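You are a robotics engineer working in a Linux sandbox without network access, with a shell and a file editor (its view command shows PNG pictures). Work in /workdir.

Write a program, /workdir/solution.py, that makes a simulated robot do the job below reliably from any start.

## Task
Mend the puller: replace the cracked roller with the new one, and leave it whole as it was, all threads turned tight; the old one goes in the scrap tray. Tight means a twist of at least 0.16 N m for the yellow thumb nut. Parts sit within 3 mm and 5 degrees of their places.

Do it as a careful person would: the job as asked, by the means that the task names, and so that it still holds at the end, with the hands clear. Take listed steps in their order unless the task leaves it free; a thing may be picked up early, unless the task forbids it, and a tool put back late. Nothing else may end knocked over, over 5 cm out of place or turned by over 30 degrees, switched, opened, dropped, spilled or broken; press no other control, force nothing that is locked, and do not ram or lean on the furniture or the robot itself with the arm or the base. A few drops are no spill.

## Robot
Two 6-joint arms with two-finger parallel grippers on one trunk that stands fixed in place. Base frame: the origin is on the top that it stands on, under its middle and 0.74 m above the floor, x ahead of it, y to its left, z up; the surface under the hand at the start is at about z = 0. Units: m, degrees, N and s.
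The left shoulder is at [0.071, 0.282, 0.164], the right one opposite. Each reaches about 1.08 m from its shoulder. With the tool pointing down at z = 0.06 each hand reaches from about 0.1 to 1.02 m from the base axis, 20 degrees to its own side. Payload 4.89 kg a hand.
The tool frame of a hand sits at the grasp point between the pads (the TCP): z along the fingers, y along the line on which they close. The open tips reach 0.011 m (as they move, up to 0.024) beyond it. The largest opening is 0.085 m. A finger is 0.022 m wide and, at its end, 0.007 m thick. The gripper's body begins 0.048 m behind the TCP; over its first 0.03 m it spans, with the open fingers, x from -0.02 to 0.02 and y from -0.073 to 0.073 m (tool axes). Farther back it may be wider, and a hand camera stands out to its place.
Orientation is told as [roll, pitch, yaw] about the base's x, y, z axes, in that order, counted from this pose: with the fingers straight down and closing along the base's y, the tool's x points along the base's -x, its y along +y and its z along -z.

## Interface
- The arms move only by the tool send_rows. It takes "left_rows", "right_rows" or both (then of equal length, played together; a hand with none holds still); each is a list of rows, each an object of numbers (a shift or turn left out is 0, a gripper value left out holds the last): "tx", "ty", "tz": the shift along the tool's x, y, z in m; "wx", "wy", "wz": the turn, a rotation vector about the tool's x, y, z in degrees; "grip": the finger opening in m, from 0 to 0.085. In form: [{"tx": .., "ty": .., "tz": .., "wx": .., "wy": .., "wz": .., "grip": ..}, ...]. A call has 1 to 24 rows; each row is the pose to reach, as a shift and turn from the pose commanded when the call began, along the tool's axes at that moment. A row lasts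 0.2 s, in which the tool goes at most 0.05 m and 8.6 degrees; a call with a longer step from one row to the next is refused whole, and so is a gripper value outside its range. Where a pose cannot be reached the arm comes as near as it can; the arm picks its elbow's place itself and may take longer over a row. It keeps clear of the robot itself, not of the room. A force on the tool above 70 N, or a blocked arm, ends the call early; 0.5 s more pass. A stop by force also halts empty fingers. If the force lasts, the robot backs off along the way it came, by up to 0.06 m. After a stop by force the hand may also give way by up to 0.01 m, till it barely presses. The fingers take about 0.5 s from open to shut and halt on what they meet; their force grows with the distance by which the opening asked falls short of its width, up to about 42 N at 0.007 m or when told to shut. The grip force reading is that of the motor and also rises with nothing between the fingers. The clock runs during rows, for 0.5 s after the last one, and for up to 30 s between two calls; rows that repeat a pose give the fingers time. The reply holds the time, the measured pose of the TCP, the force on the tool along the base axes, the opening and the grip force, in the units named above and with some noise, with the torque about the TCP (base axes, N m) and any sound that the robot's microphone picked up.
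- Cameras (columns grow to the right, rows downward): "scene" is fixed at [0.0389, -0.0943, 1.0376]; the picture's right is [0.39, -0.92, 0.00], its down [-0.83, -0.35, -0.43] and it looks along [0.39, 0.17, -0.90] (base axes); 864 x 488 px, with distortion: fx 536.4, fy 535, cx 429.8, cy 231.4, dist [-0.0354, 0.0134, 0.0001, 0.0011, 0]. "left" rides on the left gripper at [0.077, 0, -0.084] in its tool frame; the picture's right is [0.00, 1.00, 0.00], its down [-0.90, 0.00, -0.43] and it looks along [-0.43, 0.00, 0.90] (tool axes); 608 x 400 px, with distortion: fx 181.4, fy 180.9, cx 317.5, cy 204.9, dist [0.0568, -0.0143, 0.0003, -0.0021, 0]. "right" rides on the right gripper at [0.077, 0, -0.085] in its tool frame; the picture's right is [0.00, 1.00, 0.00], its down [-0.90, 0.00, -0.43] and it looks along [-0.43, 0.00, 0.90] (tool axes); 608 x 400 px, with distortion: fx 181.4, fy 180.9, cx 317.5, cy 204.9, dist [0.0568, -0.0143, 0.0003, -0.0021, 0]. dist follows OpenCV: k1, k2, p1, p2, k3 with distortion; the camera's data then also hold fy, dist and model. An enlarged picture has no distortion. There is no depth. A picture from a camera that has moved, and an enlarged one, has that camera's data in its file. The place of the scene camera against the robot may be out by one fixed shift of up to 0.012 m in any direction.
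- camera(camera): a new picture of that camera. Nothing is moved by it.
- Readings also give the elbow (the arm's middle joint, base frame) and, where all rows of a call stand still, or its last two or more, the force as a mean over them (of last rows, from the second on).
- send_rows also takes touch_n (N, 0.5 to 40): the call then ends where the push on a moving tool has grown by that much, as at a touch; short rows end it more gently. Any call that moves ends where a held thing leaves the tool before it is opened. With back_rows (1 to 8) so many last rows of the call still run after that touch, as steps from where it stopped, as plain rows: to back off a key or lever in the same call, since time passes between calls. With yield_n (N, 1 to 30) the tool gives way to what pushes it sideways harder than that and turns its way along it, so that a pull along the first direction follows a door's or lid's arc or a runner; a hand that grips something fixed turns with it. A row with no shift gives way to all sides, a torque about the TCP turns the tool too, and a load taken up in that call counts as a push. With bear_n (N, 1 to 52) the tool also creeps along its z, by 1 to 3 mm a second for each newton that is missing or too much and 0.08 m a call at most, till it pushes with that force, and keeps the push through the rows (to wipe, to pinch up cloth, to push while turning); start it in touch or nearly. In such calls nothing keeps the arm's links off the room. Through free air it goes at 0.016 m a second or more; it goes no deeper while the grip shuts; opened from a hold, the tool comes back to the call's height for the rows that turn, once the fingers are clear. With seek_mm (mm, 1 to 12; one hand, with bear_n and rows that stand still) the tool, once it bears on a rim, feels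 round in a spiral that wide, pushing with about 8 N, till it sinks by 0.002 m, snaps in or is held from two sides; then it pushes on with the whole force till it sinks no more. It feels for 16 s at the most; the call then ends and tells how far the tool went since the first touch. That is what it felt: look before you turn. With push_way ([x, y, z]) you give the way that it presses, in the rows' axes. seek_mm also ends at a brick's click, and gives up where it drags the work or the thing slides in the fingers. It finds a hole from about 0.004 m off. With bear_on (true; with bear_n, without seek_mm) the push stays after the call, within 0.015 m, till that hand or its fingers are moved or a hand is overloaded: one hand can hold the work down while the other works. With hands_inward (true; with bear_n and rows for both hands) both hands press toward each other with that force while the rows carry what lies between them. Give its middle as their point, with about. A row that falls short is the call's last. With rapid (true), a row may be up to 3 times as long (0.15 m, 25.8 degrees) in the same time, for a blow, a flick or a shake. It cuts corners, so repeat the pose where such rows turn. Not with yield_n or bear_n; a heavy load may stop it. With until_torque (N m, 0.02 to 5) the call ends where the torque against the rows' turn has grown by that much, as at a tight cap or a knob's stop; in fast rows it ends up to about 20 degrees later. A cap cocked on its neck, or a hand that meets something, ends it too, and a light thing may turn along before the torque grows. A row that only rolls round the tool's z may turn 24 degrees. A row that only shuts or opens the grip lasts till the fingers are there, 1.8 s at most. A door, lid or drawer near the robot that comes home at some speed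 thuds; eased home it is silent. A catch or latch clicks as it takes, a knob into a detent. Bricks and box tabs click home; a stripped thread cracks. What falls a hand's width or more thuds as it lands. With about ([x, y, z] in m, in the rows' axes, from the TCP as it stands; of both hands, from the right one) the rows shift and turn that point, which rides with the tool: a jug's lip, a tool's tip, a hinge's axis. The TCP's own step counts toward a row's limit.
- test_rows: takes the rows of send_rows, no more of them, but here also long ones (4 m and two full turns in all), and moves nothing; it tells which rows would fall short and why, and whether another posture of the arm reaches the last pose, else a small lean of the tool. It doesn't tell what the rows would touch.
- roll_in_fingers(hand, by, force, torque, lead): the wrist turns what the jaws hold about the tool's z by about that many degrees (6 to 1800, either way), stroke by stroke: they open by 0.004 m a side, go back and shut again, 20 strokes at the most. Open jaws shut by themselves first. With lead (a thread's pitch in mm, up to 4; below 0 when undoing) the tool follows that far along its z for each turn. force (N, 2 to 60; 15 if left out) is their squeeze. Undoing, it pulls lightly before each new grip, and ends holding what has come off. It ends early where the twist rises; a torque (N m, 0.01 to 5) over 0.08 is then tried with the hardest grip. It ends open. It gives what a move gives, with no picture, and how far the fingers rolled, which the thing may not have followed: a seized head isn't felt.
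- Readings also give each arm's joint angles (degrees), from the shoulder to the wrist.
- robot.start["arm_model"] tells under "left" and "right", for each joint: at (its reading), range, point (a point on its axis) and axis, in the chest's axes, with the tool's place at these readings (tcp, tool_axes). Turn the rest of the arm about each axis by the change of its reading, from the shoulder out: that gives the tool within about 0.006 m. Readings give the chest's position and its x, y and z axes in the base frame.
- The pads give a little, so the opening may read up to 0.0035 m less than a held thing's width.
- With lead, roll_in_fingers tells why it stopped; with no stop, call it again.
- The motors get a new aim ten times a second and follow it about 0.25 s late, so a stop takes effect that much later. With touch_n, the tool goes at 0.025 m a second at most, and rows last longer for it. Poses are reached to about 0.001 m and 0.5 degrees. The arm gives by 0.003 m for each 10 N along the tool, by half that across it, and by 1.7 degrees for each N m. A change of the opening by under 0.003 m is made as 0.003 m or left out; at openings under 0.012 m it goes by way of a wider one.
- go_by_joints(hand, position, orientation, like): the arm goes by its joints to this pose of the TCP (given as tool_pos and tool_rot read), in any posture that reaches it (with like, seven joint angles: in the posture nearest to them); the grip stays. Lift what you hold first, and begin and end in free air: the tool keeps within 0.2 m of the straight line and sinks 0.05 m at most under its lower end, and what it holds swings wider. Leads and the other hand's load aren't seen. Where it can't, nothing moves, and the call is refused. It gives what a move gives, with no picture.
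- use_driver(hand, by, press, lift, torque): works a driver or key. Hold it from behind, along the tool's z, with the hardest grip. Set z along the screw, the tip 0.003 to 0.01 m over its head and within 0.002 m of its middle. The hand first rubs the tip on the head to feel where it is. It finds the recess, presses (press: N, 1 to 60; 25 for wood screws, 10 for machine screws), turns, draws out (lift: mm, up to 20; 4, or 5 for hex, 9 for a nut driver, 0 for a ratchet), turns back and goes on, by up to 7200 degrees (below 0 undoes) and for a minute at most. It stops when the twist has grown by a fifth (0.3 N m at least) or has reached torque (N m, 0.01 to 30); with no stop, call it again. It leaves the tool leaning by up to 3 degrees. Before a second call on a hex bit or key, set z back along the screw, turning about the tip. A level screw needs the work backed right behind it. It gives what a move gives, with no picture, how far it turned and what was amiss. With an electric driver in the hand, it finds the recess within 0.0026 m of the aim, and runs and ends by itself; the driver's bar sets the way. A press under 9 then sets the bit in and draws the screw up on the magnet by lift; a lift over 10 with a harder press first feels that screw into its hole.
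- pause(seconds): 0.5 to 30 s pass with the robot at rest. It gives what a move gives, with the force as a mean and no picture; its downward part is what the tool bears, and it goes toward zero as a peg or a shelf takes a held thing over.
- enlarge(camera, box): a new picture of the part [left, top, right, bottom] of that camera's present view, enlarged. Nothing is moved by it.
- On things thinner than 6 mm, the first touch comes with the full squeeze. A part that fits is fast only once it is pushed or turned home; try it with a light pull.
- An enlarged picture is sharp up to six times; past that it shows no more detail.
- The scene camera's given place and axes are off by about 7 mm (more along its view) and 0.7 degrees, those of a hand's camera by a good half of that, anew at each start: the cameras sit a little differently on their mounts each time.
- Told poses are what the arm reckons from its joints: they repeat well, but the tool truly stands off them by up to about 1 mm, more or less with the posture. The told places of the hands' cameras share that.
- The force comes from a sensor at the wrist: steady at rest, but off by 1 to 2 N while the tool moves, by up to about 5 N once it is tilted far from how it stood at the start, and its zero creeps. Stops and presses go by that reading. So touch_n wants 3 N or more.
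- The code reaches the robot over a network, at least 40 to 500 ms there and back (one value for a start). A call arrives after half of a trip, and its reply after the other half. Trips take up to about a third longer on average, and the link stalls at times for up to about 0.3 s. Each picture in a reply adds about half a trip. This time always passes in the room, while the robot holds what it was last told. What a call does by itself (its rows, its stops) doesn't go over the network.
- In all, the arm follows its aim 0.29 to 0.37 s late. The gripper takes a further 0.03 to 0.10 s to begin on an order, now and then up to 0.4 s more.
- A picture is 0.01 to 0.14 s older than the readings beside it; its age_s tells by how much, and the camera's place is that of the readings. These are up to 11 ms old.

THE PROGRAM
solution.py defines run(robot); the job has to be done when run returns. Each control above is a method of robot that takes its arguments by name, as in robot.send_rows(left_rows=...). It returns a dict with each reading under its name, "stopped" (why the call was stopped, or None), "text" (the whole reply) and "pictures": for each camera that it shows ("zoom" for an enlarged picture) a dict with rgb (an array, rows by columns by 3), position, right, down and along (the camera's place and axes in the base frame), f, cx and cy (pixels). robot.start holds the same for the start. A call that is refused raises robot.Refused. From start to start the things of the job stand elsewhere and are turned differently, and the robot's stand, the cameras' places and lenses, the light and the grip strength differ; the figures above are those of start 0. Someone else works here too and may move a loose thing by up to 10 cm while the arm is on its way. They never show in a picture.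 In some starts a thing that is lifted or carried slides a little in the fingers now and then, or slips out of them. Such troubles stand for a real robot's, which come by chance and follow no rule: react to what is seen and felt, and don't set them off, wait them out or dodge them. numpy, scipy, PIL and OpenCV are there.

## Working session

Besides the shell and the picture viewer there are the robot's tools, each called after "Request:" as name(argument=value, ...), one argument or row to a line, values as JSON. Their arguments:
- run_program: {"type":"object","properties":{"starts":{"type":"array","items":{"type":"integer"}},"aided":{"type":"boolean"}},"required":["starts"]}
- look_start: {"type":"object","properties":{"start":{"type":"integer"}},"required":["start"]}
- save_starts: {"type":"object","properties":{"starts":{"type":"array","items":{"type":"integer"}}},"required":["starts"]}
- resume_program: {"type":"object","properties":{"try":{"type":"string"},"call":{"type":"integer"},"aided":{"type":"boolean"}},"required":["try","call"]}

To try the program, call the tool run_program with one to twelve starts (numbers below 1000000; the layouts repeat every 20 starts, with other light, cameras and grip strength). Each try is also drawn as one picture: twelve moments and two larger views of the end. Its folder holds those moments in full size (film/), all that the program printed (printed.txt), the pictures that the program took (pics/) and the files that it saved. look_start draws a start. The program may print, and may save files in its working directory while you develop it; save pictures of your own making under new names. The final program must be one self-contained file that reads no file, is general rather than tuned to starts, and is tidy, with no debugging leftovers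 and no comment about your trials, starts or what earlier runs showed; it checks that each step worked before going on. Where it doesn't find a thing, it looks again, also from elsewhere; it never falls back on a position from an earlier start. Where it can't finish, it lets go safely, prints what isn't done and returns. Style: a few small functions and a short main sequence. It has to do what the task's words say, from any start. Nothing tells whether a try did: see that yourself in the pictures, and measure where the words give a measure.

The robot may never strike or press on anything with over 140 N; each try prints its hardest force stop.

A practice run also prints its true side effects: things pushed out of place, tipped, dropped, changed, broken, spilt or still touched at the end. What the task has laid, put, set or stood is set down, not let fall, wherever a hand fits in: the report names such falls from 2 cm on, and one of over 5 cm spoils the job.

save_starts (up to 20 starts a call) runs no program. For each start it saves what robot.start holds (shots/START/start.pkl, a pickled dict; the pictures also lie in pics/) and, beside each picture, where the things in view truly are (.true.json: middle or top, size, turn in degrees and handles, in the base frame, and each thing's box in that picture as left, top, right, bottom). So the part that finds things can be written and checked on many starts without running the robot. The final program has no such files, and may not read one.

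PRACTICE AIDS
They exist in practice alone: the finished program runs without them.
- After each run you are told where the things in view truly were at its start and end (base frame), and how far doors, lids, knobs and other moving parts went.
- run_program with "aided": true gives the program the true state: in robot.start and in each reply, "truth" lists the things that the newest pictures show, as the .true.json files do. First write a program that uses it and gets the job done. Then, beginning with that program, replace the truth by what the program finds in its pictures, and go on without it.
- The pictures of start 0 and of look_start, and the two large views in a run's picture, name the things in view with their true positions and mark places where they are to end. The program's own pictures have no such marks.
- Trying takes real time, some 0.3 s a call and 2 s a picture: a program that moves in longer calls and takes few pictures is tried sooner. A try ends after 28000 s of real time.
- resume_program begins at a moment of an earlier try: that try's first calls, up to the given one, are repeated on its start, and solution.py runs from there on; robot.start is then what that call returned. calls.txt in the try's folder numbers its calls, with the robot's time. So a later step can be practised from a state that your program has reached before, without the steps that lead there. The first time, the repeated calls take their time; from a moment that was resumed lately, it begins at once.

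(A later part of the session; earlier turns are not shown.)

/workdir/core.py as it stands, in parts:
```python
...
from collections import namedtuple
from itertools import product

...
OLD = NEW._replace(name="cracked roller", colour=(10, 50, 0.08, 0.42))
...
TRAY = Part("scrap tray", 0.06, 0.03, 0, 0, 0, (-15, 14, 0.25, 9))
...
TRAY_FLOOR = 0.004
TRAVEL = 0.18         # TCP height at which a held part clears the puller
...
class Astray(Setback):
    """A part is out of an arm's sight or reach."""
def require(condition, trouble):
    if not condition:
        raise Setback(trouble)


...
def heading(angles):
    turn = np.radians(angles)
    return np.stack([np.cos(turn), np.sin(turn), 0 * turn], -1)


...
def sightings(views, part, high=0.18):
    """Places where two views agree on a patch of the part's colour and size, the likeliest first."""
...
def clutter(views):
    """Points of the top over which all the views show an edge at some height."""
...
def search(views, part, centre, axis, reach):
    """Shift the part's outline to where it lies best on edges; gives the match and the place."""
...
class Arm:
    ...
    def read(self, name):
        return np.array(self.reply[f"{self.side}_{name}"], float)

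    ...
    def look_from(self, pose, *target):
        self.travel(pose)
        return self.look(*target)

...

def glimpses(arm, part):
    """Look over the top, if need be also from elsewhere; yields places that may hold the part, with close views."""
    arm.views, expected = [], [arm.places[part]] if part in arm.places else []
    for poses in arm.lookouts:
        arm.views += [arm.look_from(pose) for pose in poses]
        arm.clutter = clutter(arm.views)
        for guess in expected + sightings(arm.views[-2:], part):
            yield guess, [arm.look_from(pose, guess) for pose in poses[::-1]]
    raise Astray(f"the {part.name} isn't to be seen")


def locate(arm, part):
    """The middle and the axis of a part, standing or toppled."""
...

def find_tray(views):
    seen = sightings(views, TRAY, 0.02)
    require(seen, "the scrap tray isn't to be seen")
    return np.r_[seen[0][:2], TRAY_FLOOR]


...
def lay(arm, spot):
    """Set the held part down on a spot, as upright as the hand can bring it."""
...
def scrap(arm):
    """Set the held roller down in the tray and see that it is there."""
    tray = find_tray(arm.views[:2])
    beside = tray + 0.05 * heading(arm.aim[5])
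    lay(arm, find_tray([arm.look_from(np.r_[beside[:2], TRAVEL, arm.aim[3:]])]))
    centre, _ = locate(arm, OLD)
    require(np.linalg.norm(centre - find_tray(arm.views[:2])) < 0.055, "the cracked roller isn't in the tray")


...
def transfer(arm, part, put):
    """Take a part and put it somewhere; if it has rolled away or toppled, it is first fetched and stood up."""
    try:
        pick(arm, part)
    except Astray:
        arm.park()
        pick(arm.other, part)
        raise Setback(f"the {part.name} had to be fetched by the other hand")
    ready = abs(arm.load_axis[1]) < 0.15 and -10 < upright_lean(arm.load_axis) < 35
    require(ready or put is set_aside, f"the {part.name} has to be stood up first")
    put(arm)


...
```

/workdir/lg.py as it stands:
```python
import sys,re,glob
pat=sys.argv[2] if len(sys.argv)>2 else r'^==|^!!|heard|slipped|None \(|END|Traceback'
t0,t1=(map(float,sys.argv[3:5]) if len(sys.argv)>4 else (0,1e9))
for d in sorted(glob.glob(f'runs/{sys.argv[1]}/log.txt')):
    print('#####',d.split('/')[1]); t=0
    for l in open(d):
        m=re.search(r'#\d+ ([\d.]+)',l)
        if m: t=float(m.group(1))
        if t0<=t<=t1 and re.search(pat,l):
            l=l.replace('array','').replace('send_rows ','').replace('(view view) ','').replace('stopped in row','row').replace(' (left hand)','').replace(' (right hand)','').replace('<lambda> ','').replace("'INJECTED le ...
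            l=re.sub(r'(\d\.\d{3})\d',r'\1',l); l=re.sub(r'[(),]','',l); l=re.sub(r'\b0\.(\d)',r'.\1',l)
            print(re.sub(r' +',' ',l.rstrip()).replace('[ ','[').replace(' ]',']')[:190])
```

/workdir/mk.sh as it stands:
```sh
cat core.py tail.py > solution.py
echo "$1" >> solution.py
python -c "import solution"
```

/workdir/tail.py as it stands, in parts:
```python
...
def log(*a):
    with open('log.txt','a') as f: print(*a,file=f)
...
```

```bash
cd /workdir && python lg.py '057_start4*' 'wring|END|^!!|heard' | cut -c1-150; python lg.py 057_start401 'new' | head -40
```

```text
##### 057_start400
!! pick the nut is no longer where it was
!! fasten the nut is no longer where it was
 wring left -1 40 .28 -> .29
 wring left 1 5 inf -> .25
 wring left -1 7 .28 -> .2
END 1017.9 calls 678 real 1110
##### 057_start401
 wring left -1 40 .28 -> .34
 wring left 1 5 inf -> .24
 wring left -1 7 .28 -> .32
END 1017.5 calls 579 real 1092
##### 057_start402
!! pick the flange is no longer where it was
 wring left -1 40 .28 -> .3
 wring left 1 5 inf -> .29
 wring left -1 7 .28 -> .3
END 1015.2 calls 626 real 1117
##### 057_start403
 wring left -1 40 .28 -> .3
 wring left 1 5 inf -> .26
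 wring left -1 7 .28 -> .31
END 937.3 calls 632 real 1059
##### 057_start404
 wring left -1 40 .28 -> .29
 wring left 1 5 inf -> .3
 wring left -1 7 .28 -> .3
END 977.9 calls 509 real 1043
##### 057_start405
!! pick the flange is no longer where it was
 wring left -1 40 .28 -> .29
 wring left 1 5 inf -> .21
 wring left -1 7 .28 -> .29
END 971.9 calls 573 real 1054
##### 057_start407
 wring left -1 40 .28 -> .29
 wring left 1 5 inf -> .27
 wring left -1 7 .28 -> .3
END 903.8 calls 496 real 1005
##### 057_start408
 wring left -1 40 .28 -> .32
 wring left 1 5 inf -> .21
 wring left -1 7 .28 -> .29
END 940.2 calls 564 real 1044
##### 057_start409
 wring left -1 40 .28 -> .29
 wring left 1 5 inf -> .22
 wring left -1 7 .28 -> .3
END 1006.5 calls 559 real 1080
##### 057_start410
 wring left -1 40 .28 -> .29
 wring left 1 5 inf -> .28
 wring left -1 7 .28 -> .31
END 1028.0 calls 608 real 1083
##### 057_start411
!! scrap the cracked slipped out of the fingers
 wring left -1 40 .28 -> .29
 wring left 1 5 inf -> .29
 wring left -1 7 .28 -> .3
END 1212.0 calls 613 real 1220
##### 057_start426
 wring left -1 40 .28 -> .29
 wring left 1 5 inf -> .23
 wring left -1 7 .28 -> .3
END 897.6 calls 542 real 1006
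##### 057_start401
== #280 482.3 pick left new
 sightings new -> [.372 .108 .018] [.252 -.192 .024]
 fit 30 new 2 guess [.372 .108 .018] -> [.372 .109 .020] [0. -0. 1.] .57 2.4
 choose left new [.372 .109 .020] <84> cost -> [.367 .102 .041 0. 45. -120.]
 fit 31 new 1 guess [.372 .109 .020] -> [.373 .109 .020] [0. -0. 1.] .68 .0
 choose left new [.329 .255 0.] <42> -> [.327 .246 .040 0. 44.897 -105.]
== #321 538.1 pick left new
 sightings new -> [.33 .258 .018] [.252 -.192 .024]
 fit 33 new 2 guess [.329 .255 .021] -> [.328 .256 .021] [0. -.01 1.] .58 3.6
 choose left new [.328 .256 .021] <84> cost -> [.328 .256 .039 0. 0. -105.]
 fit 34 new 1 guess [.328 .256 .021] -> [.329 .256 .021] [0. -.01 1.] .61 .0
 choose left new [.249 .075 .07] [.249 .075 .088 0. -.241 -90.] [.249 .075 .088 0. -.241 90.] -> [.249 .075 .088 0. -.241 -90.]
 fit 35 new 1 guess [.249 .075 .162] -> [.249 .073 .160] [0. 0. 1.] .64 .1
 choose left new [.249 .075 .07] [.249 .076 .090 0. -.176 -90.] [.250 .073 .090 0. -.176 90.] -> [.249 .076 .090 0. -.176 -90.]
 fit 36 new 1 guess [.249 .075 .07] -> [.250 .075 .07] [0. 0. 1.] .53 .1
 off_seat left new -> [.000 .000 -0.]
```

```bash
cd /workdir && python lg.py 057_start411 '.' | grep -A22 'pick right cracked' | head -70; python -c "
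from PIL import Image
im=Image.open('runs/057_start426/film.png'); print(im.size); im.thumbnail((1300,1300)); im.save('/tmp/f.png')"
```

```text
== #219 476.4 pick right cracked
 sightings cracked -> [.048 .21 .018] [.198 -.03 .06]
 fit 25 cracked 2 guess [.199 -.026 .07] -> [.199 -.025 .069] [0. 0. 1.] .46 3.7
 choose right cracked [.199 -.025 .069] [.199 -.025 .087 0. 0. -90.] [.199 -.025 .087 0. 0. 90.] cost -> [.199 -.025 .087 0. 0. 90.]
 fit 26 cracked 1 guess [.199 -.025 .069] -> [.199 -.025 .069] [0. 0. 1.] .49 .1
== #247 517.5 scrap right
 sightings scrap tray .02 -> [.198 -.324 .016]
 #249 520.5 right [.198 -.025 .180] [.1 -.3 90.1] op .0 row 7: the held thing left the tool []
!! scrap the cracked slipped out of the fingers
== #249 520.5 pick right cracked
 sightings cracked -> <5>
 fit 28 cracked 2 guess [.199 -.025 .069] -> [.199 -.025 .069] [0. -0. 1.] .48 3.5
 choose right cracked [.199 -.025 .069] [.199 -.025 .087 0. 0. -90.] [.199 -.025 .087 0. 0. 90.] cost -> [.199 -.025 .087 0. 0. 90.]
 fit 29 cracked 1 guess [.199 -.025 .069] -> [.199 -.025 .069] [0. -0. 1.] .49 .0
== #277 563.3 scrap right
 sightings scrap tray .02 -> [.198 -.324 .016]
 sightings view scrap tray .02 -> [.198 -.318 .016]
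== #282 570.6 lay right [.198 -.318 .004]
 choose right cracked [.198 -.318 .004] <42> -> [.201 -.316 .046 0. 12.086 30.]
 #306 589.2 right [.200 -.316 .045] [.0 12.2 30.3] op .049 row 17: TOUCH []
 sightings cracked -> [.048 .21 .018] [.192 -.324 .036] [.498 -.312 .168] [.438 -.174 .066]
 fit 31 cracked 2 guess [.197 -.318 .028] -> [.192 -.320 .023] [.01 0. 1.] .5 3.4
 sightings scrap tray .02 -> [.198 -.324 .016]
== #328 618.9 pick left new
 sightings new -> [.048 .21 .018] [.192 -.3 .018]
 fit 33 new 2 guess [.048 .21 .018] -> [.050 .211 .016] [-.05 0. 1.] .35 4.1
 choose left new [.050 .211 .020] <84> cost -> [.048 .210 .039 0. 15. -150.]
 fit 34 new 1 guess [.050 .211 .020] -> [.052 .210 .020] [-.05 0. 1.] .52 .0
== #362 666.8 thread_on left
 choose left new [.200 -.026 .07] [.200 -.028 .089 0. 12.340 -90.] [.200 -.024 .089 0. 12.340 90.] -> [.200 -.028 .089 0. 12.340 -90.]
 fit 35 new 1 guess [.200 -.026 .160] -> [.198 -.023 .160] [-0. .05 1.] .58 .1
 gauge [.551 -.057 .800] lean 15.0
(1280, 1000)
```

View /tmp/f.png

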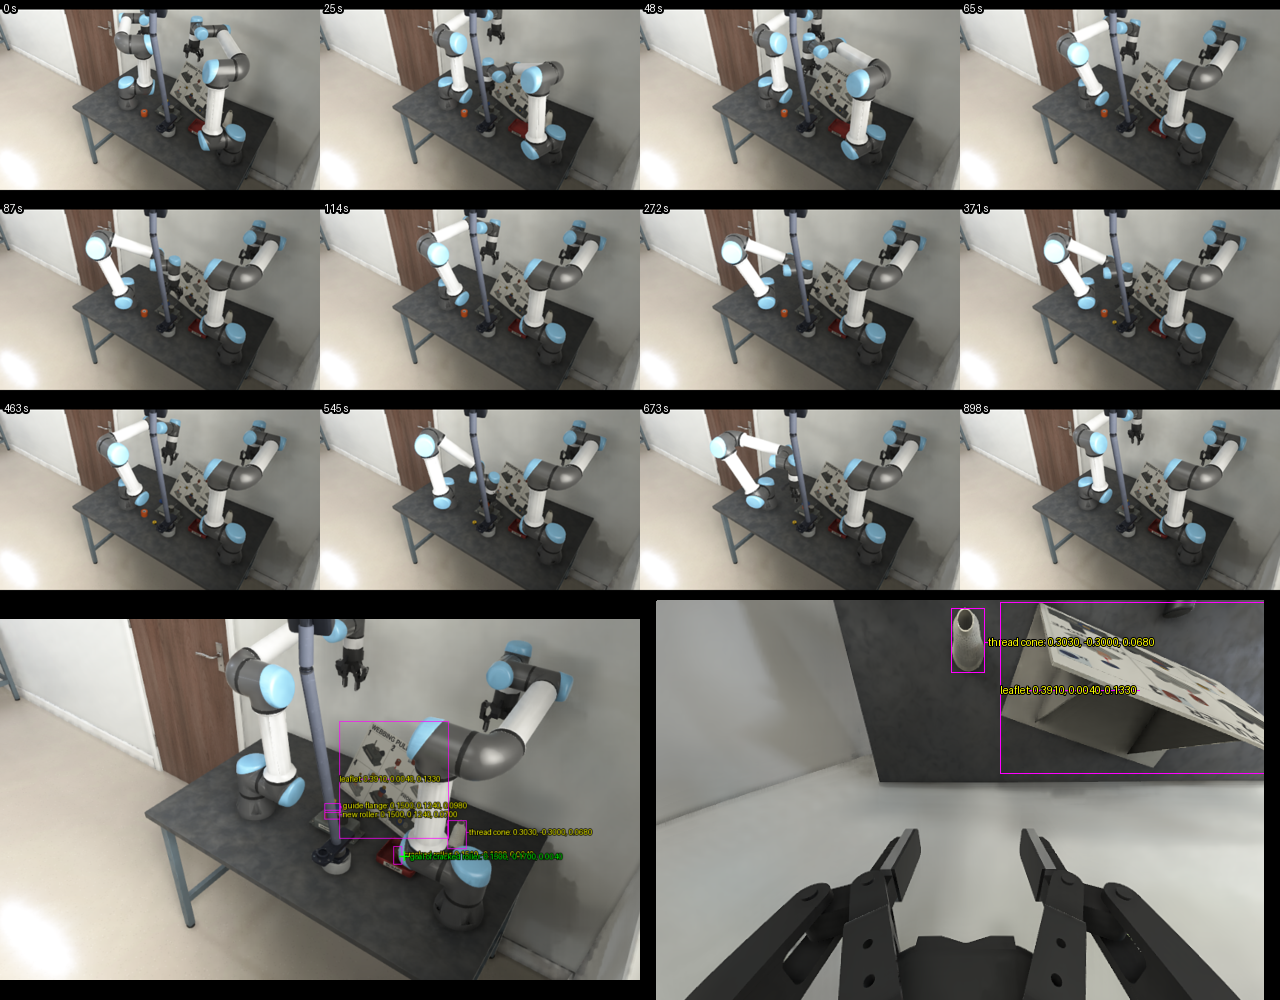

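```bash
cd /workdir && cp core.py old/core_057.py && python - <<'EOF'
s = open('core.py').read()

def sub(a, b):
    global s
    assert s.count(a) == 1, (s.count(a), a)
    s = s.replace(a, b)

sub('from itertools import product', 'from itertools import chain, product')
sub('''def glimpses(arm, part):
    """Look over the top, if need be also from elsewhere; yields places that may hold the part, with close views."""
    arm.views, expected = [], [arm.places[part]] if part in arm.places else []
    for poses in arm.lookouts:
        arm.views += [arm.look_from(pose) for pose in poses]
        arm.clutter = clutter(arm.views)
        for guess in expected + sightings(arm.views[-2:], part):
            yield guess, [arm.look_from(pose, guess) for pose in poses[::-1]]
''', '''def surveys(arm):
    """Look over the top, if need be also from elsewhere; yields each pair of views."""
    arm.views = []
    for poses in arm.lookouts:
        arm.views += [arm.look_from(pose) for pose in poses]
        arm.clutter = clutter(arm.views)
        yield arm.views[-2:]


def glimpses(arm, part):
    """Yields the places that may hold the part, each with two enlarged views."""
    expected = [arm.places[part]] if part in arm.places else []
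    for poses, views in zip(arm.lookouts, surveys(arm)):
        for guess in expected + sightings(views, part):
            yield guess, [arm.look_from(pose, guess) for pose in poses[::-1]]
''')
sub('''def find_tray(views):
    seen = sightings(views, TRAY, 0.02)
    require(seen, "the scrap tray isn't to be seen")
    return np.r_[seen[0][:2], TRAY_FLOOR]
''', '''def find_tray(arm, latest):
    """The middle of the tray's floor, from the latest views or else from new ones."""
    for views in chain([latest], surveys(arm)):
        seen = sightings(views, TRAY, 0.02)
        if seen:
            return np.r_[seen[0][:2], TRAY_FLOOR]
    raise Astray("the scrap tray isn't to be seen")
''')
sub('''    tray = find_tray(arm.views[:2])
    beside = tray + 0.05 * heading(arm.aim[5])
    lay(arm, find_tray([arm.look_from(np.r_[beside[:2], TRAVEL, arm.aim[3:]])]))
    centre, _ = locate(arm, OLD)
    require(np.linalg.norm(centre - find_tray(arm.views[:2])) < 0.055, "the cracked roller isn't in the tray")
''', '''    beside = find_tray(arm, arm.views[:2]) + 0.05 * heading(arm.aim[5])
    lay(arm, find_tray(arm, [arm.look_from(np.r_[beside[:2], TRAVEL, arm.aim[3:]])]))
    centre, _ = locate(arm, OLD)
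    require(np.linalg.norm(centre - find_tray(arm, arm.views[:2])) < 0.055, "the cracked roller isn't in the tray")
''')
sub('''f"the {part.name} has to be stood up first")''', '''f"the {part.name} has to be set down and taken anew")''')
open('core.py', 'w').write(s)
EOF
awk 'length > 120 {print FILENAME": "FNR": "length}' core.py; bash mk.sh ""
```

```text
(no output)
```

Request:
run_program(
  starts=[412,413,414,415,416,417,418,419,506,511,513,518],
)

```text
start 412: the program ran to its end; ended at 1356 s after 691 calls; force stops 0; side effects: none; picture: runs/058_start412/film.png
truly, at the start (base frame, m): new roller middle [0.356, 0.154, 0.02], turned 98.0 degrees; guide flange middle [0.25, 0.124, 0.098], turned -90.0 degrees; yellow thumb nut middle [0.25, 0.124, 0.114], turned -90.0 degrees; cracked roller middle [0.25, 0.124, 0.07], turned -90.0 degrees; scrap tray top [0.25, -0.17, 0.004], turned 90.0 degrees; leaflet middle [0.55, 0.163, 0.133], turned -94.0 degrees; thread cone middle [0.403, -0.3, 0.068], turned 3.0 degrees
truly, at the end (base frame, m): new roller middle [0.25, 0.124, 0.07], turned 96.0 degrees; guide flange middle [0.25, 0.124, 0.098], turned 178.0 degrees; yellow thumb nut middle [0.25, 0.124, 0.114], turned 62.0 degrees; cracked roller middle [0.252, -0.17, 0.024], turned -30.0 degrees; scrap tray top [0.25, -0.17, 0.004], turned 90.0 degrees; leaflet middle [0.55, 0.163, 0.133], turned -94.0 degrees; thread cone middle [0.403, -0.3, 0.068], turned 3.0 degrees
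Setback: the guide flange slipped out of the fingers
Setback: the guide flange slipped out of the fingers

start 413: the program ran to its end; ended at 1165 s after 671 calls; force stops 0; side effects: none; picture: runs/058_start413/film.png
truly, at the start (base frame, m): new roller middle [0.214, 0.107, 0.02], turned 37.0 degrees; guide flange middle [0.3, 0.124, 0.098], turned -90.0 degrees; yellow thumb nut middle [0.3, 0.124, 0.114], turned -90.0 degrees; cracked roller middle [0.3, 0.124, 0.07], turned -90.0 degrees; scrap tray top [0.3, -0.17, 0.004], turned 90.0 degrees; leaflet middle [0.551, 0.053, 0.133], turned -85.0 degrees; thread cone middle [0.453, -0.3, 0.068], turned 3.0 degrees; scrap tray middle [0.3, -0.17, 0.015], turned -90.0 degrees
truly, at the end (base frame, m): new roller middle [0.3, 0.124, 0.07], turned -94.0 degrees; guide flange middle [0.3, 0.124, 0.098], turned -29.0 degrees; yellow thumb nut middle [0.3, 0.124, 0.114], turned 124.0 degrees; cracked roller middle [0.3, -0.167, 0.024], turned -30.0 degrees; scrap tray top [0.3, -0.17, 0.004], turned 90.0 degrees; thread cone middle [0.453, -0.3, 0.068], turned 3.0 degrees; leaflet middle [0.551, 0.053, 0.133], turned -85.0 degrees
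Setback: something is in the way beside the guide flange

start 414: the program ran to its end; ended at 971 s after 563 calls; force stops 0; side effects: none; picture: runs/058_start414/film.png
truly, at the start (base frame, m): new roller middle [0.307, 0.069, 0.02], turned 44.0 degrees; guide flange middle [0.2, 0.024, 0.098], turned -90.0 degrees; yellow thumb nut middle [0.2, 0.024, 0.114], turned -90.0 degrees; cracked roller middle [0.2, 0.024, 0.07], turned -90.0 degrees; scrap tray top [0.2, -0.27, 0.004], turned 90.0 degrees; leaflet middle [0.503, 0.061, 0.133], turned -86.0 degrees; thread cone middle [0.353, -0.4, 0.068], turned 3.0 degrees; scrap tray middle [0.2, -0.27, 0.015], turned -90.0 degrees
truly, at the end (base frame, m): new roller middle [0.2, 0.024, 0.07], turned 84.0 degrees; guide flange middle [0.2, 0.024, 0.098], turned -91.0 degrees; yellow thumb nut middle [0.2, 0.024, 0.114], turned 110.0 degrees; cracked roller middle [0.194, -0.271, 0.024], turned -165.0 degrees; scrap tray top [0.201, -0.27, 0.004], turned 90.0 degrees; thread cone middle [0.353, -0.4, 0.068], turned 3.0 degrees; leaflet middle [0.503, 0.061, 0.133], turned -86.0 degrees

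start 415: the program ran to its end; ended at 921 s after 565 calls; force stops 0; side effects: none; picture: runs/058_start415/film.png
truly, at the start (base frame, m): new roller middle [0.334, 0.258, 0.02], turned -11.0 degrees; guide flange middle [0.3, 0.074, 0.098], turned -90.0 degrees; yellow thumb nut middle [0.3, 0.074, 0.114], turned -90.0 degrees; cracked roller middle [0.3, 0.074, 0.07], turned -90.0 degrees; scrap tray top [0.3, -0.22, 0.004], turned 90.0 degrees; leaflet middle [0.547, 0.006, 0.133], turned -106.0 degrees; thread cone middle [0.453, -0.35, 0.068], turned 3.0 degrees; scrap tray middle [0.3, -0.22, 0.015], turned -90.0 degrees
truly, at the end (base frame, m): new roller middle [0.3, 0.074, 0.07], turned 27.0 degrees; guide flange middle [0.3, 0.074, 0.098], turned -90.0 degrees; yellow thumb nut middle [0.3, 0.074, 0.114], turned 140.0 degrees; cracked roller middle [0.301, -0.216, 0.024], turned -45.0 degrees; scrap tray top [0.3, -0.22, 0.004], turned 90.0 degrees; thread cone middle [0.453, -0.35, 0.068], turned 3.0 degrees; leaflet middle [0.547, 0.006, 0.133], turned -106.0 degrees; scrap tray middle [0.3, -0.22, 0.015], turned -90.0 degrees

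start 416: the program ran to its end; ended at 3100 s after 1223 calls; force stops 0; side effects: none; picture: runs/058_start416/film.png
truly, at the start (base frame, m): new roller middle [0.226, 0.198, 0.02], turned -98.0 degrees; guide flange middle [0.3, 0.024, 0.098], turned -90.0 degrees; yellow thumb nut middle [0.3, 0.024, 0.114], turned -90.0 degrees; cracked roller middle [0.3, 0.024, 0.07], turned -90.0 degrees; scrap tray top [0.3, -0.27, 0.004], turned 90.0 degrees; leaflet middle [0.532, 0.093, 0.133], turned -91.0 degrees; thread cone middle [0.453, -0.4, 0.068], turned 3.0 degrees; scrap tray middle [0.3, -0.27, 0.015], turned -90.0 degrees
truly, at the end (base frame, m): new roller middle [0.3, 0.024, 0.07], turned -35.0 degrees; guide flange middle [0.3, 0.024, 0.098], turned -90.0 degrees; yellow thumb nut middle [0.3, 0.024, 0.114], turned -28.0 degrees; cracked roller middle [0.296, -0.27, 0.024], turned -135.0 degrees; scrap tray top [0.3, -0.27, 0.004], turned 90.0 degrees; thread cone middle [0.453, -0.4, 0.068], turned 3.0 degrees; leaflet middle [0.532, 0.093, 0.133], turned -91.0 degrees; scrap tray middle [0.3, -0.27, 0.015], turned -90.0 degrees
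Setback: the nut didn't draw tight
Setback: the nut didn't draw tight
Setback: the nut didn't draw tight
Setback: the nut didn't draw tight

start 417: the program ran to its end; ended at 1353 s after 656 calls; force stops 0; side effects: none; picture: runs/058_start417/film.png
truly, at the start (base frame, m): new roller middle [0.104, 0.051, 0.02], turned -65.0 degrees; guide flange middle [0.2, 0.024, 0.098], turned -90.0 degrees; yellow thumb nut middle [0.2, 0.024, 0.114], turned -90.0 degrees; cracked roller middle [0.2, 0.024, 0.07], turned -90.0 degrees; scrap tray top [0.2, -0.27, 0.004], turned 90.0 degrees; thread cone middle [0.353, -0.4, 0.068], turned 3.0 degrees; leaflet middle [0.462, -0.118, 0.133], turned -100.0 degrees; scrap tray middle [0.2, -0.27, 0.015], turned -90.0 degrees
truly, at the end (base frame, m): new roller middle [0.2, 0.024, 0.07], turned 155.0 degrees; guide flange middle [0.2, 0.024, 0.098], turned -90.0 degrees; yellow thumb nut middle [0.2, 0.024, 0.114], turned -114.0 degrees; cracked roller middle [0.193, -0.273, 0.024], turned -150.0 degrees; scrap tray top [0.201, -0.27, 0.004], turned 90.0 degrees; leaflet middle [0.462, -0.118, 0.133], turned -100.0 degrees; thread cone middle [0.353, -0.4, 0.068], turned 3.0 degrees
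Setback: the nut didn't draw tight

start 418: the program ran to its end; ended at 1092 s after 590 calls; force stops 0; side effects: none; picture: runs/058_start418/film.png
truly, at the start (base frame, m): new roller middle [0.163, 0.274, 0.02], turned 131.0 degrees; guide flange middle [0.15, 0.124, 0.098], turned -90.0 degrees; yellow thumb nut middle [0.15, 0.124, 0.114], turned -90.0 degrees; cracked roller middle [0.15, 0.124, 0.07], turned -90.0 degrees; scrap tray top [0.15, -0.17, 0.004], turned 90.0 degrees; leaflet middle [0.415, -0.008, 0.133], turned -93.0 degrees
truly, at the end (base frame, m): new roller middle [0.15, 0.124, 0.07], turned 89.0 degrees; guide flange middle [0.15, 0.124, 0.098], turned -90.0 degrees; yellow thumb nut middle [0.15, 0.124, 0.114], turned 18.0 degrees; cracked roller middle [0.152, -0.168, 0.024], turned -161.0 degrees; scrap tray top [0.15, -0.17, 0.004], turned 90.0 degrees; thread cone middle [0.303, -0.3, 0.068], turned 3.0 degrees; leaflet middle [0.415, -0.008, 0.133], turned -93.0 degrees

start 419: the program ran to its end; ended at 1406 s after 669 calls; force stops 0; side effects: none; picture: runs/058_start419/film.png
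truly, at the start (base frame, m): new roller middle [0.248, 0.218, 0.02], turned 109.0 degrees; guide flange middle [0.3, -0.026, 0.098], turned -90.0 degrees; yellow thumb nut middle [0.3, -0.026, 0.114], turned -90.0 degrees; cracked roller middle [0.3, -0.026, 0.07], turned -90.0 degrees; scrap tray top [0.3, -0.32, 0.004], turned 90.0 degrees; leaflet middle [0.531, -0.039, 0.133], turned -96.0 degrees; thread cone middle [0.453, -0.45, 0.068], turned 3.0 degrees; scrap tray middle [0.3, -0.32, 0.015], turned -90.0 degrees
truly, at the end (base frame, m): new roller middle [0.3, -0.026, 0.07], turned 84.0 degrees; guide flange middle [0.3, -0.026, 0.098], turned -90.0 degrees; yellow thumb nut middle [0.3, -0.026, 0.114], turned 1.0 degrees; cracked roller middle [0.299, -0.318, 0.024], turned -39.0 degrees; scrap tray top [0.3, -0.32, 0.004], turned 90.0 degrees; thread cone middle [0.453, -0.45, 0.068], turned 3.0 degrees; leaflet middle [0.531, -0.039, 0.133], turned -96.0 degrees; scrap tray middle [0.3, -0.32, 0.015], turned -90.0 degrees
Setback: the nut didn't draw tight

start 506: the program ran to its end; ended at 2209 s after 964 calls; force stops 0; side effects: none; picture: runs/058_start506/film.png
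truly, at the start (base frame, m): new roller middle [0.036, 0.236, 0.02], turned 40.0 degrees; guide flange middle [0.15, 0.124, 0.098], turned -90.0 degrees; yellow thumb nut middle [0.15, 0.124, 0.114], turned -90.0 degrees; cracked roller middle [0.15, 0.124, 0.07], turned -90.0 degrees; scrap tray top [0.15, -0.17, 0.004], turned 90.0 degrees; leaflet middle [0.391, 0.004, 0.133], turned -108.0 degrees
truly, at the end (base frame, m): new roller middle [0.15, 0.124, 0.07], turned -36.0 degrees; guide flange middle [0.15, 0.124, 0.098], turned -132.0 degrees; yellow thumb nut middle [0.15, 0.124, 0.114], turned 46.0 degrees; cracked roller middle [0.149, -0.168, 0.024], turned -165.0 degrees; scrap tray top [0.15, -0.17, 0.004], turned 90.0 degrees; thread cone middle [0.303, -0.3, 0.068], turned 3.0 degrees; leaflet middle [0.391, 0.004, 0.133], turned -108.0 degrees
Setback: the new roller has to be set down and taken anew
Setback: the nut didn't draw tight
Setback: the nut didn't draw tight

start 511: the program ran to its end; ended at 1020 s after 547 calls; force stops 0; side effects: none; picture: runs/058_start511/film.png
truly, at the start (base frame, m): new roller middle [0.05, 0.21, 0.02], turned -44.0 degrees; guide flange middle [0.2, -0.026, 0.098], turned -90.0 degrees; yellow thumb nut middle [0.2, -0.026, 0.114], turned -90.0 degrees; cracked roller middle [0.2, -0.026, 0.07], turned -90.0 degrees; scrap tray top [0.2, -0.32, 0.004], turned 90.0 degrees; leaflet middle [0.496, -0.183, 0.133], turned -90.0 degrees; thread cone middle [0.353, -0.45, 0.068], turned 3.0 degrees
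truly, at the end (base frame, m): new roller middle [0.2, -0.026, 0.07], turned 25.0 degrees; guide flange middle [0.2, -0.026, 0.098], turned -90.0 degrees; yellow thumb nut middle [0.2, -0.026, 0.114], turned -39.0 degrees; cracked roller middle [0.193, -0.321, 0.024], turned -150.0 degrees; scrap tray top [0.2, -0.32, 0.004], turned 90.0 degrees; leaflet middle [0.496, -0.183, 0.133], turned -90.0 degrees; thread cone middle [0.353, -0.45, 0.068], turned 3.0 degrees

start 513: the program ran to its end; ended at 887 s after 525 calls; force stops 0; side effects: none; picture: runs/058_start513/film.png
truly, at the start (base frame, m): new roller middle [0.214, 0.107, 0.02], turned 37.0 degrees; guide flange middle [0.3, 0.124, 0.098], turned -90.0 degrees; yellow thumb nut middle [0.3, 0.124, 0.114], turned -90.0 degrees; cracked roller middle [0.3, 0.124, 0.07], turned -90.0 degrees; scrap tray top [0.3, -0.17, 0.004], turned 90.0 degrees; leaflet middle [0.551, 0.053, 0.133], turned -85.0 degrees; thread cone middle [0.453, -0.3, 0.068], turned 3.0 degrees
truly, at the end (base frame, m): new roller middle [0.3, 0.124, 0.07], turned -93.0 degrees; guide flange middle [0.3, 0.124, 0.098], turned -90.0 degrees; yellow thumb nut middle [0.3, 0.124, 0.114], turned 138.0 degrees; cracked roller middle [0.302, -0.169, 0.024], turned -30.0 degrees; scrap tray top [0.3, -0.17, 0.004], turned 90.0 degrees; thread cone middle [0.453, -0.3, 0.068], turned 3.0 degrees; leaflet middle [0.551, 0.053, 0.133], turned -85.0 degrees

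start 518: the program ran to its end; ended at 1018 s after 607 calls; force stops 0; side effects: none; picture: runs/058_start518/film.png
truly, at the start (base frame, m): new roller middle [0.163, 0.274, 0.02], turned 131.0 degrees; guide flange middle [0.15, 0.124, 0.098], turned -90.0 degrees; yellow thumb nut middle [0.15, 0.124, 0.114], turned -90.0 degrees; cracked roller middle [0.15, 0.124, 0.07], turned -90.0 degrees; scrap tray top [0.15, -0.17, 0.004], turned 90.0 degrees; leaflet middle [0.415, -0.008, 0.133], turned -93.0 degrees
truly, at the end (base frame, m): new roller middle [0.15, 0.124, 0.07], turned 84.0 degrees; guide flange middle [0.15, 0.124, 0.098], turned -134.0 degrees; yellow thumb nut middle [0.15, 0.124, 0.114], turned 99.0 degrees; cracked roller middle [0.151, -0.168, 0.024], turned -30.0 degrees; scrap tray top [0.15, -0.17, 0.004], turned 90.0 degrees; thread cone middle [0.303, -0.3, 0.068], turned 3.0 degrees; leaflet middle [0.415, -0.008, 0.133], turned -93.0 degrees
```

```bash
cd /workdir && python lg.py '058_start*' 'wring|END|^!!|heard' | cut -c1-120 | tr '\n' ';' | sed 's/#####/\n/g; s/ wring left -1 40 .28 -> / | /g; s/; wring left 1 5 inf -> / /g; s/; wring left -1 7 .28 -> / /g; s/!! fasten the nut didn.t draw tight/X/g'
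```

```text
 058_start412;!! lay the flange slipped out of the fingers; #450 834.5 left [.327 .264 .179] [.2 -.5 -89.8] op .0 row 11: the held thing left the tool ['heard: thud'];!! thread_on the flange slipped out of the fingers; | .29 .3 .29;END 1355.5 calls 691 real 1076;
 058_start413;!! pick something is in the way beside the flange; | .3 .28 .3;END 1164.5 calls 671 real 983;
 058_start414; | .36 .24 .33;END 970.5 calls 563 real 843;
 058_start415; | .29 .26 .3;END 921.4 calls 565 real 818;
 058_start416; | .3 .08 .32;X; | .34 .17 .29;X; | .32 .14 .32;X; | .29 .12 .31;X; | .51 .19 .29;END 3100.0 calls 1223 real 2592;
 058_start417; | .31 .1 .3;X; | .29 .25 .3;END 1352.5 calls 656 real 1179;
 058_start418; | .3 .29 .29;END 1091.7 calls 590 real 947;
 058_start419; | .29 .13 .29;X; | .3 .26 .28;END 1406.1 calls 669 real 1200;
 058_start506; | .3 .11 .31;X; | .3 .15 .3;X; | .29 .31 .29;END 2208.7 calls 964 real 1860;
 058_start511; | .31 .23 .31;END 1019.7 calls 547 real 885;
 058_start513; | .31 .3 .3;END 886.9 calls 525 real 785;
 058_start518; | .3 .24 .3;END 1017.9 calls 607 real 873;
```

```bash
cd /workdir && python lg.py 058_start416 '.' | awk '/fasten left/{n++} n>=1 && n<=2' | grep -v 'sightings\|choose' | tr '\n' '~' | sed 's/~ tq / /g' | tr '~' '\n' | cut -c1-330 | head -90
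```

```text
== #410 631.6 fasten left
 fit 40 nut 2 guess [.180 .024 .005] -> [.181 .025 .004] [.01 -0. 1.] .56 3.5
== #428 647.7 centre_flange left
 fit 41 flange 1 guess [.300 .024 .098] -> [.300 .024 .098] [-0. 0. 1.] .32 .0
 off_seat left flange -> [.000 .000 0.]
 settle 5 [-.078 -.080]
 fit 42 flange 1 guess [.300 .024 .098] -> [.300 .024 .098] [-0. 0. 1.] .31 .0
 off_seat left flange -> [-0. .000 0.]
 fit 43 flange 1 guess [.300 .024 .098] -> [.300 .023 .098] [-0. -0. 1.] .31 .0
 off_seat left flange -> [-.000 -.000 0.]
 settle 1 [.349 -.080]
 fit 44 flange 1 guess [.300 .024 .098] -> [.300 .024 .098] [-0. 0. 1.] .33 .0
 off_seat left flange -> [-.000 .000 -0.]
 fit 45 flange 1 guess [.300 .024 .098] -> [.300 .024 .098] [-0. 0. 1.] .3 .0
 off_seat left flange -> [.000 .000 -0.]
 fit 46 flange 1 guess [.300 .024 .098] -> [.300 .024 .098] [-0. 0. 1.] .32 .0
 off_seat left flange -> [0. .000 -0.]
 settle 11 [-.550 -.108]
 fit 47 flange 1 guess [.300 .024 .098] -> [.300 .024 .098] [-0. -0. 1.] .33 .0
 off_seat left flange -> [0. -0. -0.]
 fit 48 flange 1 guess [.300 .024 .098] -> [.300 .024 .098] [-0. 0. 1.] .31 .0
 off_seat left flange -> [.000 .000 0.]
== #483 709.7 pick left nut
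 fit 50 nut 2 guess [.181 .025 .007] -> [.181 .025 .004] [.01 -0. 1.] .58 2.9
 fit 51 nut 1 guess [.181 .025 .007] -> [.180 .024 .007] [.01 -0. 1.] .62 .0
== #513 748.9 thread_on left
 fit 52 nut 1 guess [.300 .024 .161] -> [.301 .024 .160] [-0. 0. 1.] .51 .1
 gauge [-.748 .179 -.016] lean .4
 settle 5 [.142 .047]
 #530 764.8 left [.299 .024 .146] [-.1 .3 -89.9] op .029 row 4: TOUCH []
 #533 768.4 left [.300 .025 .147] [-.1 .3 -89.9] op .029 row 5: TOUCH []
 #536 772.4 left [.299 .024 .139] [-.3 .2 -89.9] op .029 row 7: TOUCH []
 settle 1 [-.178 -.180]
 #539 839.4 roll_in_fingers left [.299 .024 .138] [.6 .8 170.1] op .044 ['fingers rolled: 1000.0' 'strokes: 7']
 #540 903.2 roll_in_fingers left [.299 .024 .134] [.0 .1 170.1] op .044 ['fingers rolled: 900.0' 'strokes: 6']
 #541 939.9 roll_in_fingers left [.299 .024 .132] [-.7 -.8 -40.3] op .043 the twist at the wrist rose to the torque asked for ['fingers rolled: 256.0' 'strokes: 4']
 settle 1 [.021 .119]
 fit 53 nut 1 guess [.300 .024 .114] -> [.300 .024 .114] [-0. 0. 1.] .51 .0
 off_seat left nut -> [-.000 -.000 0.] -.6 .3
 wring left -1 40 .28 -> .3 -.5 -.16 .6 -.21 1.6 -.19 2.8 -.11 3.7 -.08
 wring left 1 5 inf -> .08 3.6 .25 2.6 .32
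 wring left -1 7 .28 -> .32
!! fasten the nut didn't draw tight
== #555 954.0 fasten left
 fit 55 nut 2 guess [.299 .023 .120] -> [.301 .025 .112] [-0. -0. 1.] .55 3.3
== #573 968.4 pick left nut
 fit 57 nut 2 guess [.301 .025 .112] -> [.301 .025 .112] [-.01 -.01 1.] .54 3.2
 fit 58 nut 1 guess [.301 .025 .112] -> [.300 .023 .112] [-.01 -.01 1.] .54 .0
 #600 1062.5 roll_in_fingers left [.299 .023 .133] [-.7 .3 111.0] op .044 ['fingers rolled: -741.0' 'strokes: 6']
 #601 1128.3 roll_in_fingers left [.299 .024 .135] [-.5 .1 110.5] op .044 ['fingers rolled: -720.0' 'strokes: 5']
 #602 1188.9 roll_in_fingers left [.299 .023 .143] [.0 -.5 110.5] op .028 it has come off its thread and is still held ['fingers rolled: -720.0' 'strokes: 5']
== #605 1189.9 lay left [.180 .024 0.]
 #612 1204.5 left [.180 .024 .025] [-.1 -.3 -90.0] op .028 row 18: TOUCH []
== #613 1205.7 centre_flange left
 fit 59 flange 1 guess [.300 .024 .098] -> [.300 .024 .098] [-0. 0. 1.] .33 .0
 off_seat left flange -> [.000 .000 0.]
 settle 1 [.121 -.480]
 fit 60 flange 1 guess [.300 .024 .098] -> [.301 .024 .098] [-0. 0. 1.] .32 .0
 off_seat left flange -> [.000 .000 0.]
 fit 61 flange 1 guess [.300 .024 .098] -> [.300 .024 .098] [-0. 0. 1.] .31 .0
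 off_seat left flange -> [.000 .000 -0.]
 fit 62 flange 1 guess [.300 .024 .098] -> [.300 .024 .098] [-0. 0. 1.] .32 .0
 off_seat left flange -> [.000 .000 0.]
 settle 1 [.039 -.280]
 fit 63 flange 1 guess [.300 .024 .098] -> [.300 .024 .098] [-0. 0. 1.] .31 .0
 off_seat left flange -> [.000 .000 0.]
 fit 64 flange 1 guess [.300 .024 .098] -> [.300 .024 .098] [-0. 0. 1.] .33 .0
 off_seat left flange -> [-.000 .000 -0.]
 settle 3 [-.052 -.080]
 fit 65 flange 1 guess [.300 .024 .098] -> [.300 .024 .098] [-0. -0. 1.] .31 .0
 off_seat left flange -> [-.000 .000 -0.]
 fit 66 flange 1 guess [.300 .024 .098] -> [.300 .024 .098] [-0. -0. 1.] .3 .0
 off_seat left flange -> [-.000 .000 0.]
 settle 13 [-.052 -.140]
 fit 67 flange 1 guess [.300 .024 .098] -> [.300 .024 .098] [-0. -0. 1.] .29 .0
 off_seat left flange -> [-.000 .000 0.]
 fit 68 flange 1 guess [.300 .024 .098] -> [.300 .024 .098] [-0. 0. 1.] .34 .0
 off_seat left flange -> [-.000 .000 -0.]
 settle 5 [-.369 -.140]
 fit 69 flange 1 guess [.300 .024 .098] -> [.300 .024 .098] [-0. -0. 1.] .34 .0
 off_seat left flange -> [-.000 .000 -0.]
 fit 70 flange 1 guess [.300 .024 .098] -> [.3 .024 .098] [-0. -0. 1.] .31 .0
 off_seat left flange -> [-.000 .000 0.]
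 settle 13 [.130 -.083]
 fit 71 flange 1 guess [.300 .024 .098] -> [.300 .024 .098] [-0. -0. 1.] .29 .0
 off_seat left flange -> [-0. .000 0.]
 fit 72 flange 1 guess [.300 .024 .098] -> [.300 .024 .098] [-0. -0. 1.] .33 .0
 off_seat left flange -> [-.000 -.000 -0.]
== #715 1309.5 pick left nut
 fit 74 nut 2 guess [.180 .024 .006] -> [.181 .025 .004] [.01 -0. 1.] .58 3.4
```

```bash
cd /workdir && cat > tq.py <<'EOF'
import sys,re,glob
for d in sorted(glob.glob(f'runs/{sys.argv[1]}/log.txt')):
    cur=[];offs=[];rolled=0;nut=''
    for l in open(d):
        if 'centre_flange' in l and l.startswith('=='): offs=[];rolled=0
        m=re.search(r'off_seat left guide flange -> \[(.*)\]',l)
        if m: offs.append([round(float(x)*1000,1) for x in m.group(1).split()[:2]])
        m=re.search(r'off_seat left thumb nut -> \[(.*)\]',l)
        if m: nut=[round(float(x)*1000,1) for x in m.group(1).split()[:2]]
        m=re.search(r'fingers rolled: ([\d.]+)',l)
        if m: rolled+=float(m.group(1)); last=re.search(r'\[.*?\]',l).group(0)
        m=re.search(r'tq (\S+) (\S+)',l)
        if m: cur.append(f'{float(m.group(1)):.0f}:{round(float(m.group(2))*100)}')
        if 'wring' in l: cur.append('|')
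        if 'wring left -1 7' in l:
            print(d.split('/')[1][4:].replace('start',''),'n',len(offs),offs[-2:],'nut',nut,int(rolled),last.split()[-1],' '.join(cur)); cur=[]
EOF
python tq.py '05[78]_start*'
```

```text
400 n 2 [[0.2, -0.0], [-0.3, -0.2]] nut [0.1, -0.0] 2155 0.1355] -1:28 -1:29 | -1:-23 -1:-26 0:-26 1:-25 3:-25 | 2:17 1:23 0:26 -0:27 -2:26 -2:24 -4:20 |
401 n 8 [[-0.3, -0.0], [-0.1, 0.4]] nut [0.0, -0.2] 2153 0.1343] -0:26 -2:34 | -1:-18 -0:-23 1:-15 2:-20 2:-24 | 2:25 2:32 |
402 n 11 [[-0.6, 0.1], [-0.1, 0.4]] nut [-0.1, 0.2] 2154 0.1335] -0:30 | -0:-19 0:-22 2:-26 2:-29 4:-29 | 4:24 2:30 |
403 n 15 [[0.0, 0.7], [-0.2, 0.0]] nut [-0.1, -0.1] 2156 0.1312] -0:30 | -0:4 0:-29 1:-30 2:-29 3:-26 | 3:17 3:31 |
404 n 4 [[-0.4, 0.1], [0.0, 0.3]] nut [0.1, 0.0] 2154 0.1332] -0:29 | -0:-17 0:-30 2:-28 2:-28 4:-30 | 4:20 3:28 2:30 |
405 n 7 [[-0.8, 0.0], [-0.2, 0.1]] nut [0.1, -0.1] 2151 0.1337] -0:28 -1:28 -3:24 -3:11 -5:20 -5:23 -6:29 | -6:-16 -5:-25 -4:-25 -3:-22 -2:-21 | -2:17 -3:26 -5:26 -5:27 -6:29 |
407 n 2 [[-0.1, 0.1], [-0.4, -0.2]] nut [0.1, -0.0] 2154 0.1334] -1:28 -2:25 -2:23 -4:20 -4:12 -6:16 -6:15 -8:25 -8:29 | -8:3 -8:-25 -7:-27 -6:-25 -4:-27 | -5:19 -5:28 -6:28 -7:30 |
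408 n 11 [[-0.2, 0.2], [-0.2, 0.4]] nut [0.2, 0.2] 2194 0.1319] -1:32 | -0:-11 0:-23 2:-12 2:-17 3:-21 | 3:22 2:25 1:29 |
409 n 11 [[0.1, 0.2], [0.0, 0.0]] nut [0.2, -0.1] 2152 0.1312] -0:26 -1:29 | -1:-17 -1:-24 0:-25 2:-23 2:-22 | 2:-2 2:27 0:28 -0:30 |
410 n 14 [[0.0, -0.0], [0.2, 0.3]] nut [-0.0, 0.4] 2151 0.1331] -0:29 | -0:-20 0:-27 2:-29 3:-30 4:-28 | 4:18 3:31 |
411 n 6 [[-0.2, 0.1], [-0.3, -0.0]] nut [0.1, 0.3] 2145 0.1344] -0:29 | -0:2 0:-17 2:-30 3:-29 3:-29 | 3:19 2:30 |
426 n 3 [[-0.1, 0.6], [-0.3, 0.2]] nut [0.4, 0.4] 2143 0.1334] -1:23 -2:14 -3:16 -4:21 -5:27 -6:29 | -6:-18 -4:-29 -3:-27 -2:-26 -1:-23 | -2:20 -3:26 -3:22 -4:26 -6:27 -7:25 -8:30 |
412 n 11 [[0.1, 0.2], [-0.1, 0.2]] nut [-0.2, -0.1] 2156 0.1336] -0:17 -1:28 -2:27 -4:27 -4:29 | -4:-20 -4:-30 -3:-31 -2:-31 -1:-30 | -1:-5 -1:28 -2:28 -4:28 -4:27 -5:28 -6:29 |
413 n 17 [[0.1, 0.0], [-0.6, 0.1]] nut [-0.1, 0.0] 2145 0.1322] -0:27 -2:30 | -2:-16 -1:-28 0:-25 2:-28 3:-28 | 2:16 2:26 0:30 |
414 n 4 [[-0.3, 0.2], [-0.0, 0.4]] nut [0.2, -0.1] 2138 0.1346] -0:36 | -0:-10 1:-19 2:-24 3:-17 4:-24 | 4:26 3:33 |
415 n 13 [[-0.2, 0.2], [-0.6, 0.1]] nut [-0.2, 0.2] 2158 0.1318] -0:29 | 0:-16 1:-26 2:-28 3:-26 4:-26 | 4:20 3:30 |
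416 n 8 [[0.0, -0.0], [0.2, 0.4]] nut [-0.1, -0.1] 2156 0.1329] -1:30 | -0:-16 1:-21 2:-19 3:-11 4:-8 | 4:25 3:32 |
416 n 14 [[-0.0, 0.1], [-0.3, -0.1]] nut [-0.3, 0.1] 2151 0.1333] -0:34 | -0:-9 1:-17 1:-16 3:-9 4:-17 | 4:26 2:29 |
416 n 2 [[-0.1, 0.4], [-0.3, 0.0]] nut [-0.4, -0.1] 2156 0.134] -0:32 | -0:-9 0:-17 1:-18 3:-17 4:-14 | 4:28 2:32 |
416 n 2 [[0.0, 0.5], [-0.3, -0.2]] nut [-0.0, 0.0] 2156 0.1341] -1:29 | -0:-8 1:-14 2:-13 2:-13 4:-12 | 3:23 2:26 1:28 0:28 -0:28 -2:31 |
416 n 2 [[-0.2, 0.2], [-0.1, -0.2]] nut [-0.3, -0.0] 2163 0.1309] -0:51 | -0:13 0:-19 1:-13 2:-19 3:-19 | 3:29 |
417 n 2 [[0.1, 0.2], [-0.3, -0.0]] nut [0.2, 0.0] 2137 0.1349] -0:21 -2:26 -2:31 | -2:-18 -1:-24 -0:-19 0:-18 2:-10 | 2:30 |
417 n 2 [[0.2, 0.2], [-0.3, -0.0]] nut [0.0, -0.0] 2138 0.1341] -1:23 -2:22 -3:2 -4:17 -5:24 -6:25 -7:28 -8:29 | -8:-20 -7:-28 -6:-27 -4:-25 -4:-25 | -4:-3 -4:24 -6:26 -7:28 -8:30 |
418 n 12 [[-0.3, -0.1], [-0.2, 0.2]] nut [-0.1, 0.4] 2137 0.1334] -1:30 | -1:-17 0:-30 1:-28 2:-29 4:-29 | 4:25 2:29 |
419 n 5 [[-0.0, 0.4], [-0.2, 0.0]] nut [0.1, 0.1] 2145 0.1334] -0:29 | -0:-20 1:-22 2:-19 3:-11 4:-13 | 4:25 3:27 2:29 |
419 n 2 [[0.0, 0.2], [-0.2, -0.1]] nut [0.2, 0.0] 2144 0.1346] -0:23 -2:18 -2:18 -4:11 -4:16 -6:24 -7:27 -7:27 -8:27 -9:28 -10:23 -11:30 | -11:-18 -10:-28 -10:-29 -9:-29 -7:-26 | -8:14 -8:27 -9:27 -10:28 -11:27 -12:28 -13:28 |
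506 n 4 [[-0.4, 0.1], [0.0, 0.3]] nut [0.2, 0.0] 2139 0.1317] -0:28 -2:30 | -1:-18 -0:-20 0:-18 2:-7 3:-11 | 3:24 2:31 |
506 n 2 [[0.1, 0.4], [-0.3, -0.0]] nut [0.1, -0.1] 2217 0.1334] -0:30 | -0:-16 1:-22 2:-20 3:-18 4:-15 | 4:17 2:30 |
506 n 2 [[0.0, 0.3], [-0.4, -0.0]] nut [0.0, 0.1] 2140 0.1321] -0:27 -1:27 -2:28 -3:29 | -3:-10 -2:-13 -1:-20 -0:-25 1:-31 | 0:20 -0:29 |
511 n 3 [[-0.2, 0.4], [-0.5, -0.2]] nut [-0.2, 0.2] 2145 0.1334] -0:31 | -0:-16 0:-22 2:-15 3:-18 4:-23 | 3:18 3:31 |
513 n 4 [[-0.2, -0.1], [0.1, 0.3]] nut [-0.1, -0.2] 2143 0.133] -0:31 | -0:-15 0:-28 1:-29 2:-29 3:-30 | 3:-4 3:30 |
518 n 13 [[-0.2, 0.1], [-0.5, -0.1]] nut [0.2, 0.2] 2167 0.1329] -1:11 -2:13 -2:17 -4:24 -4:26 -5:30 | -5:-18 -4:-27 -3:-25 -2:-25 -1:-24 | -1:23 -3:27 -4:28 -4:28 -6:30 |
```

```bash
cd /workdir && ls; grep -n 'roll_in' runs/058_start416/calls.txt | head -8 | cut -c1-200; awk 'NR>=540 && NR<=558' runs/058_start416/calls.txt | cut -c1-200; python tq.py '0[34]*_start*' | grep -v '2[0-9] |$\|3[0-9] |$' | head -5; grep -l "draw tight" runs/0[0-5]*/log.txt | head -30
```

```text
__pycache__
body.py
core.py
dat.py
dat2.py
geo.py
lg.py
lib0.py
lib1.py
lib2.py
mk.sh
mont.py
old
pics
runs
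shots
solution.py
start0
t1.py
t10.py
t11.py
t12.py
t2.py
t3.py
t4.py
t5.py
t6.py
t7.py
t8.py
t9.py
tail.py
tq.py
v
vis0.py
vis1.py
164:164 206.8 s roll_in_fingers
165:165 271.1 s roll_in_fingers
166:166 332.8 s roll_in_fingers
539:539 839.4 s roll_in_fingers
540:540 903.2 s roll_in_fingers
541:541 939.9 s roll_in_fingers
600:600 1062.5 s roll_in_fingers
601:601 1128.3 s roll_in_fingers
540 903.2 s roll_in_fingers
541 939.9 s roll_in_fingers
542 941.9 s send_rows
543 943.0 s pause
544 943.1 s camera
545 943.4 s enlarge
546 944.7 s send_rows
547 945.8 s send_rows
548 946.8 s send_rows
549 947.8 s send_rows
550 948.8 s send_rows
551 949.8 s send_rows
552 950.8 s send_rows
553 951.8 s send_rows
554 952.8 s send_rows
555 954.0 s send_rows
556 954.2 s test_rows
557 955.4 s send_rows
558 957.6 s send_rows
305 n 11 [[-0.1, 0.0], [0.2, 0.5]] nut [0.1, 0.1] 2161 0.1311] -0:25 -1:33 | -1:-19 -1:-33 0:-33 1:-33 3:-34 | 2:12 2:24 1:27 -0:19 -1:24 -2:42 |
runs/053_start312/log.txt
runs/053_start314/log.txt
runs/058_start416/log.txt
runs/058_start417/log.txt
runs/058_start419/log.txt
runs/058_start506/log.txt
```

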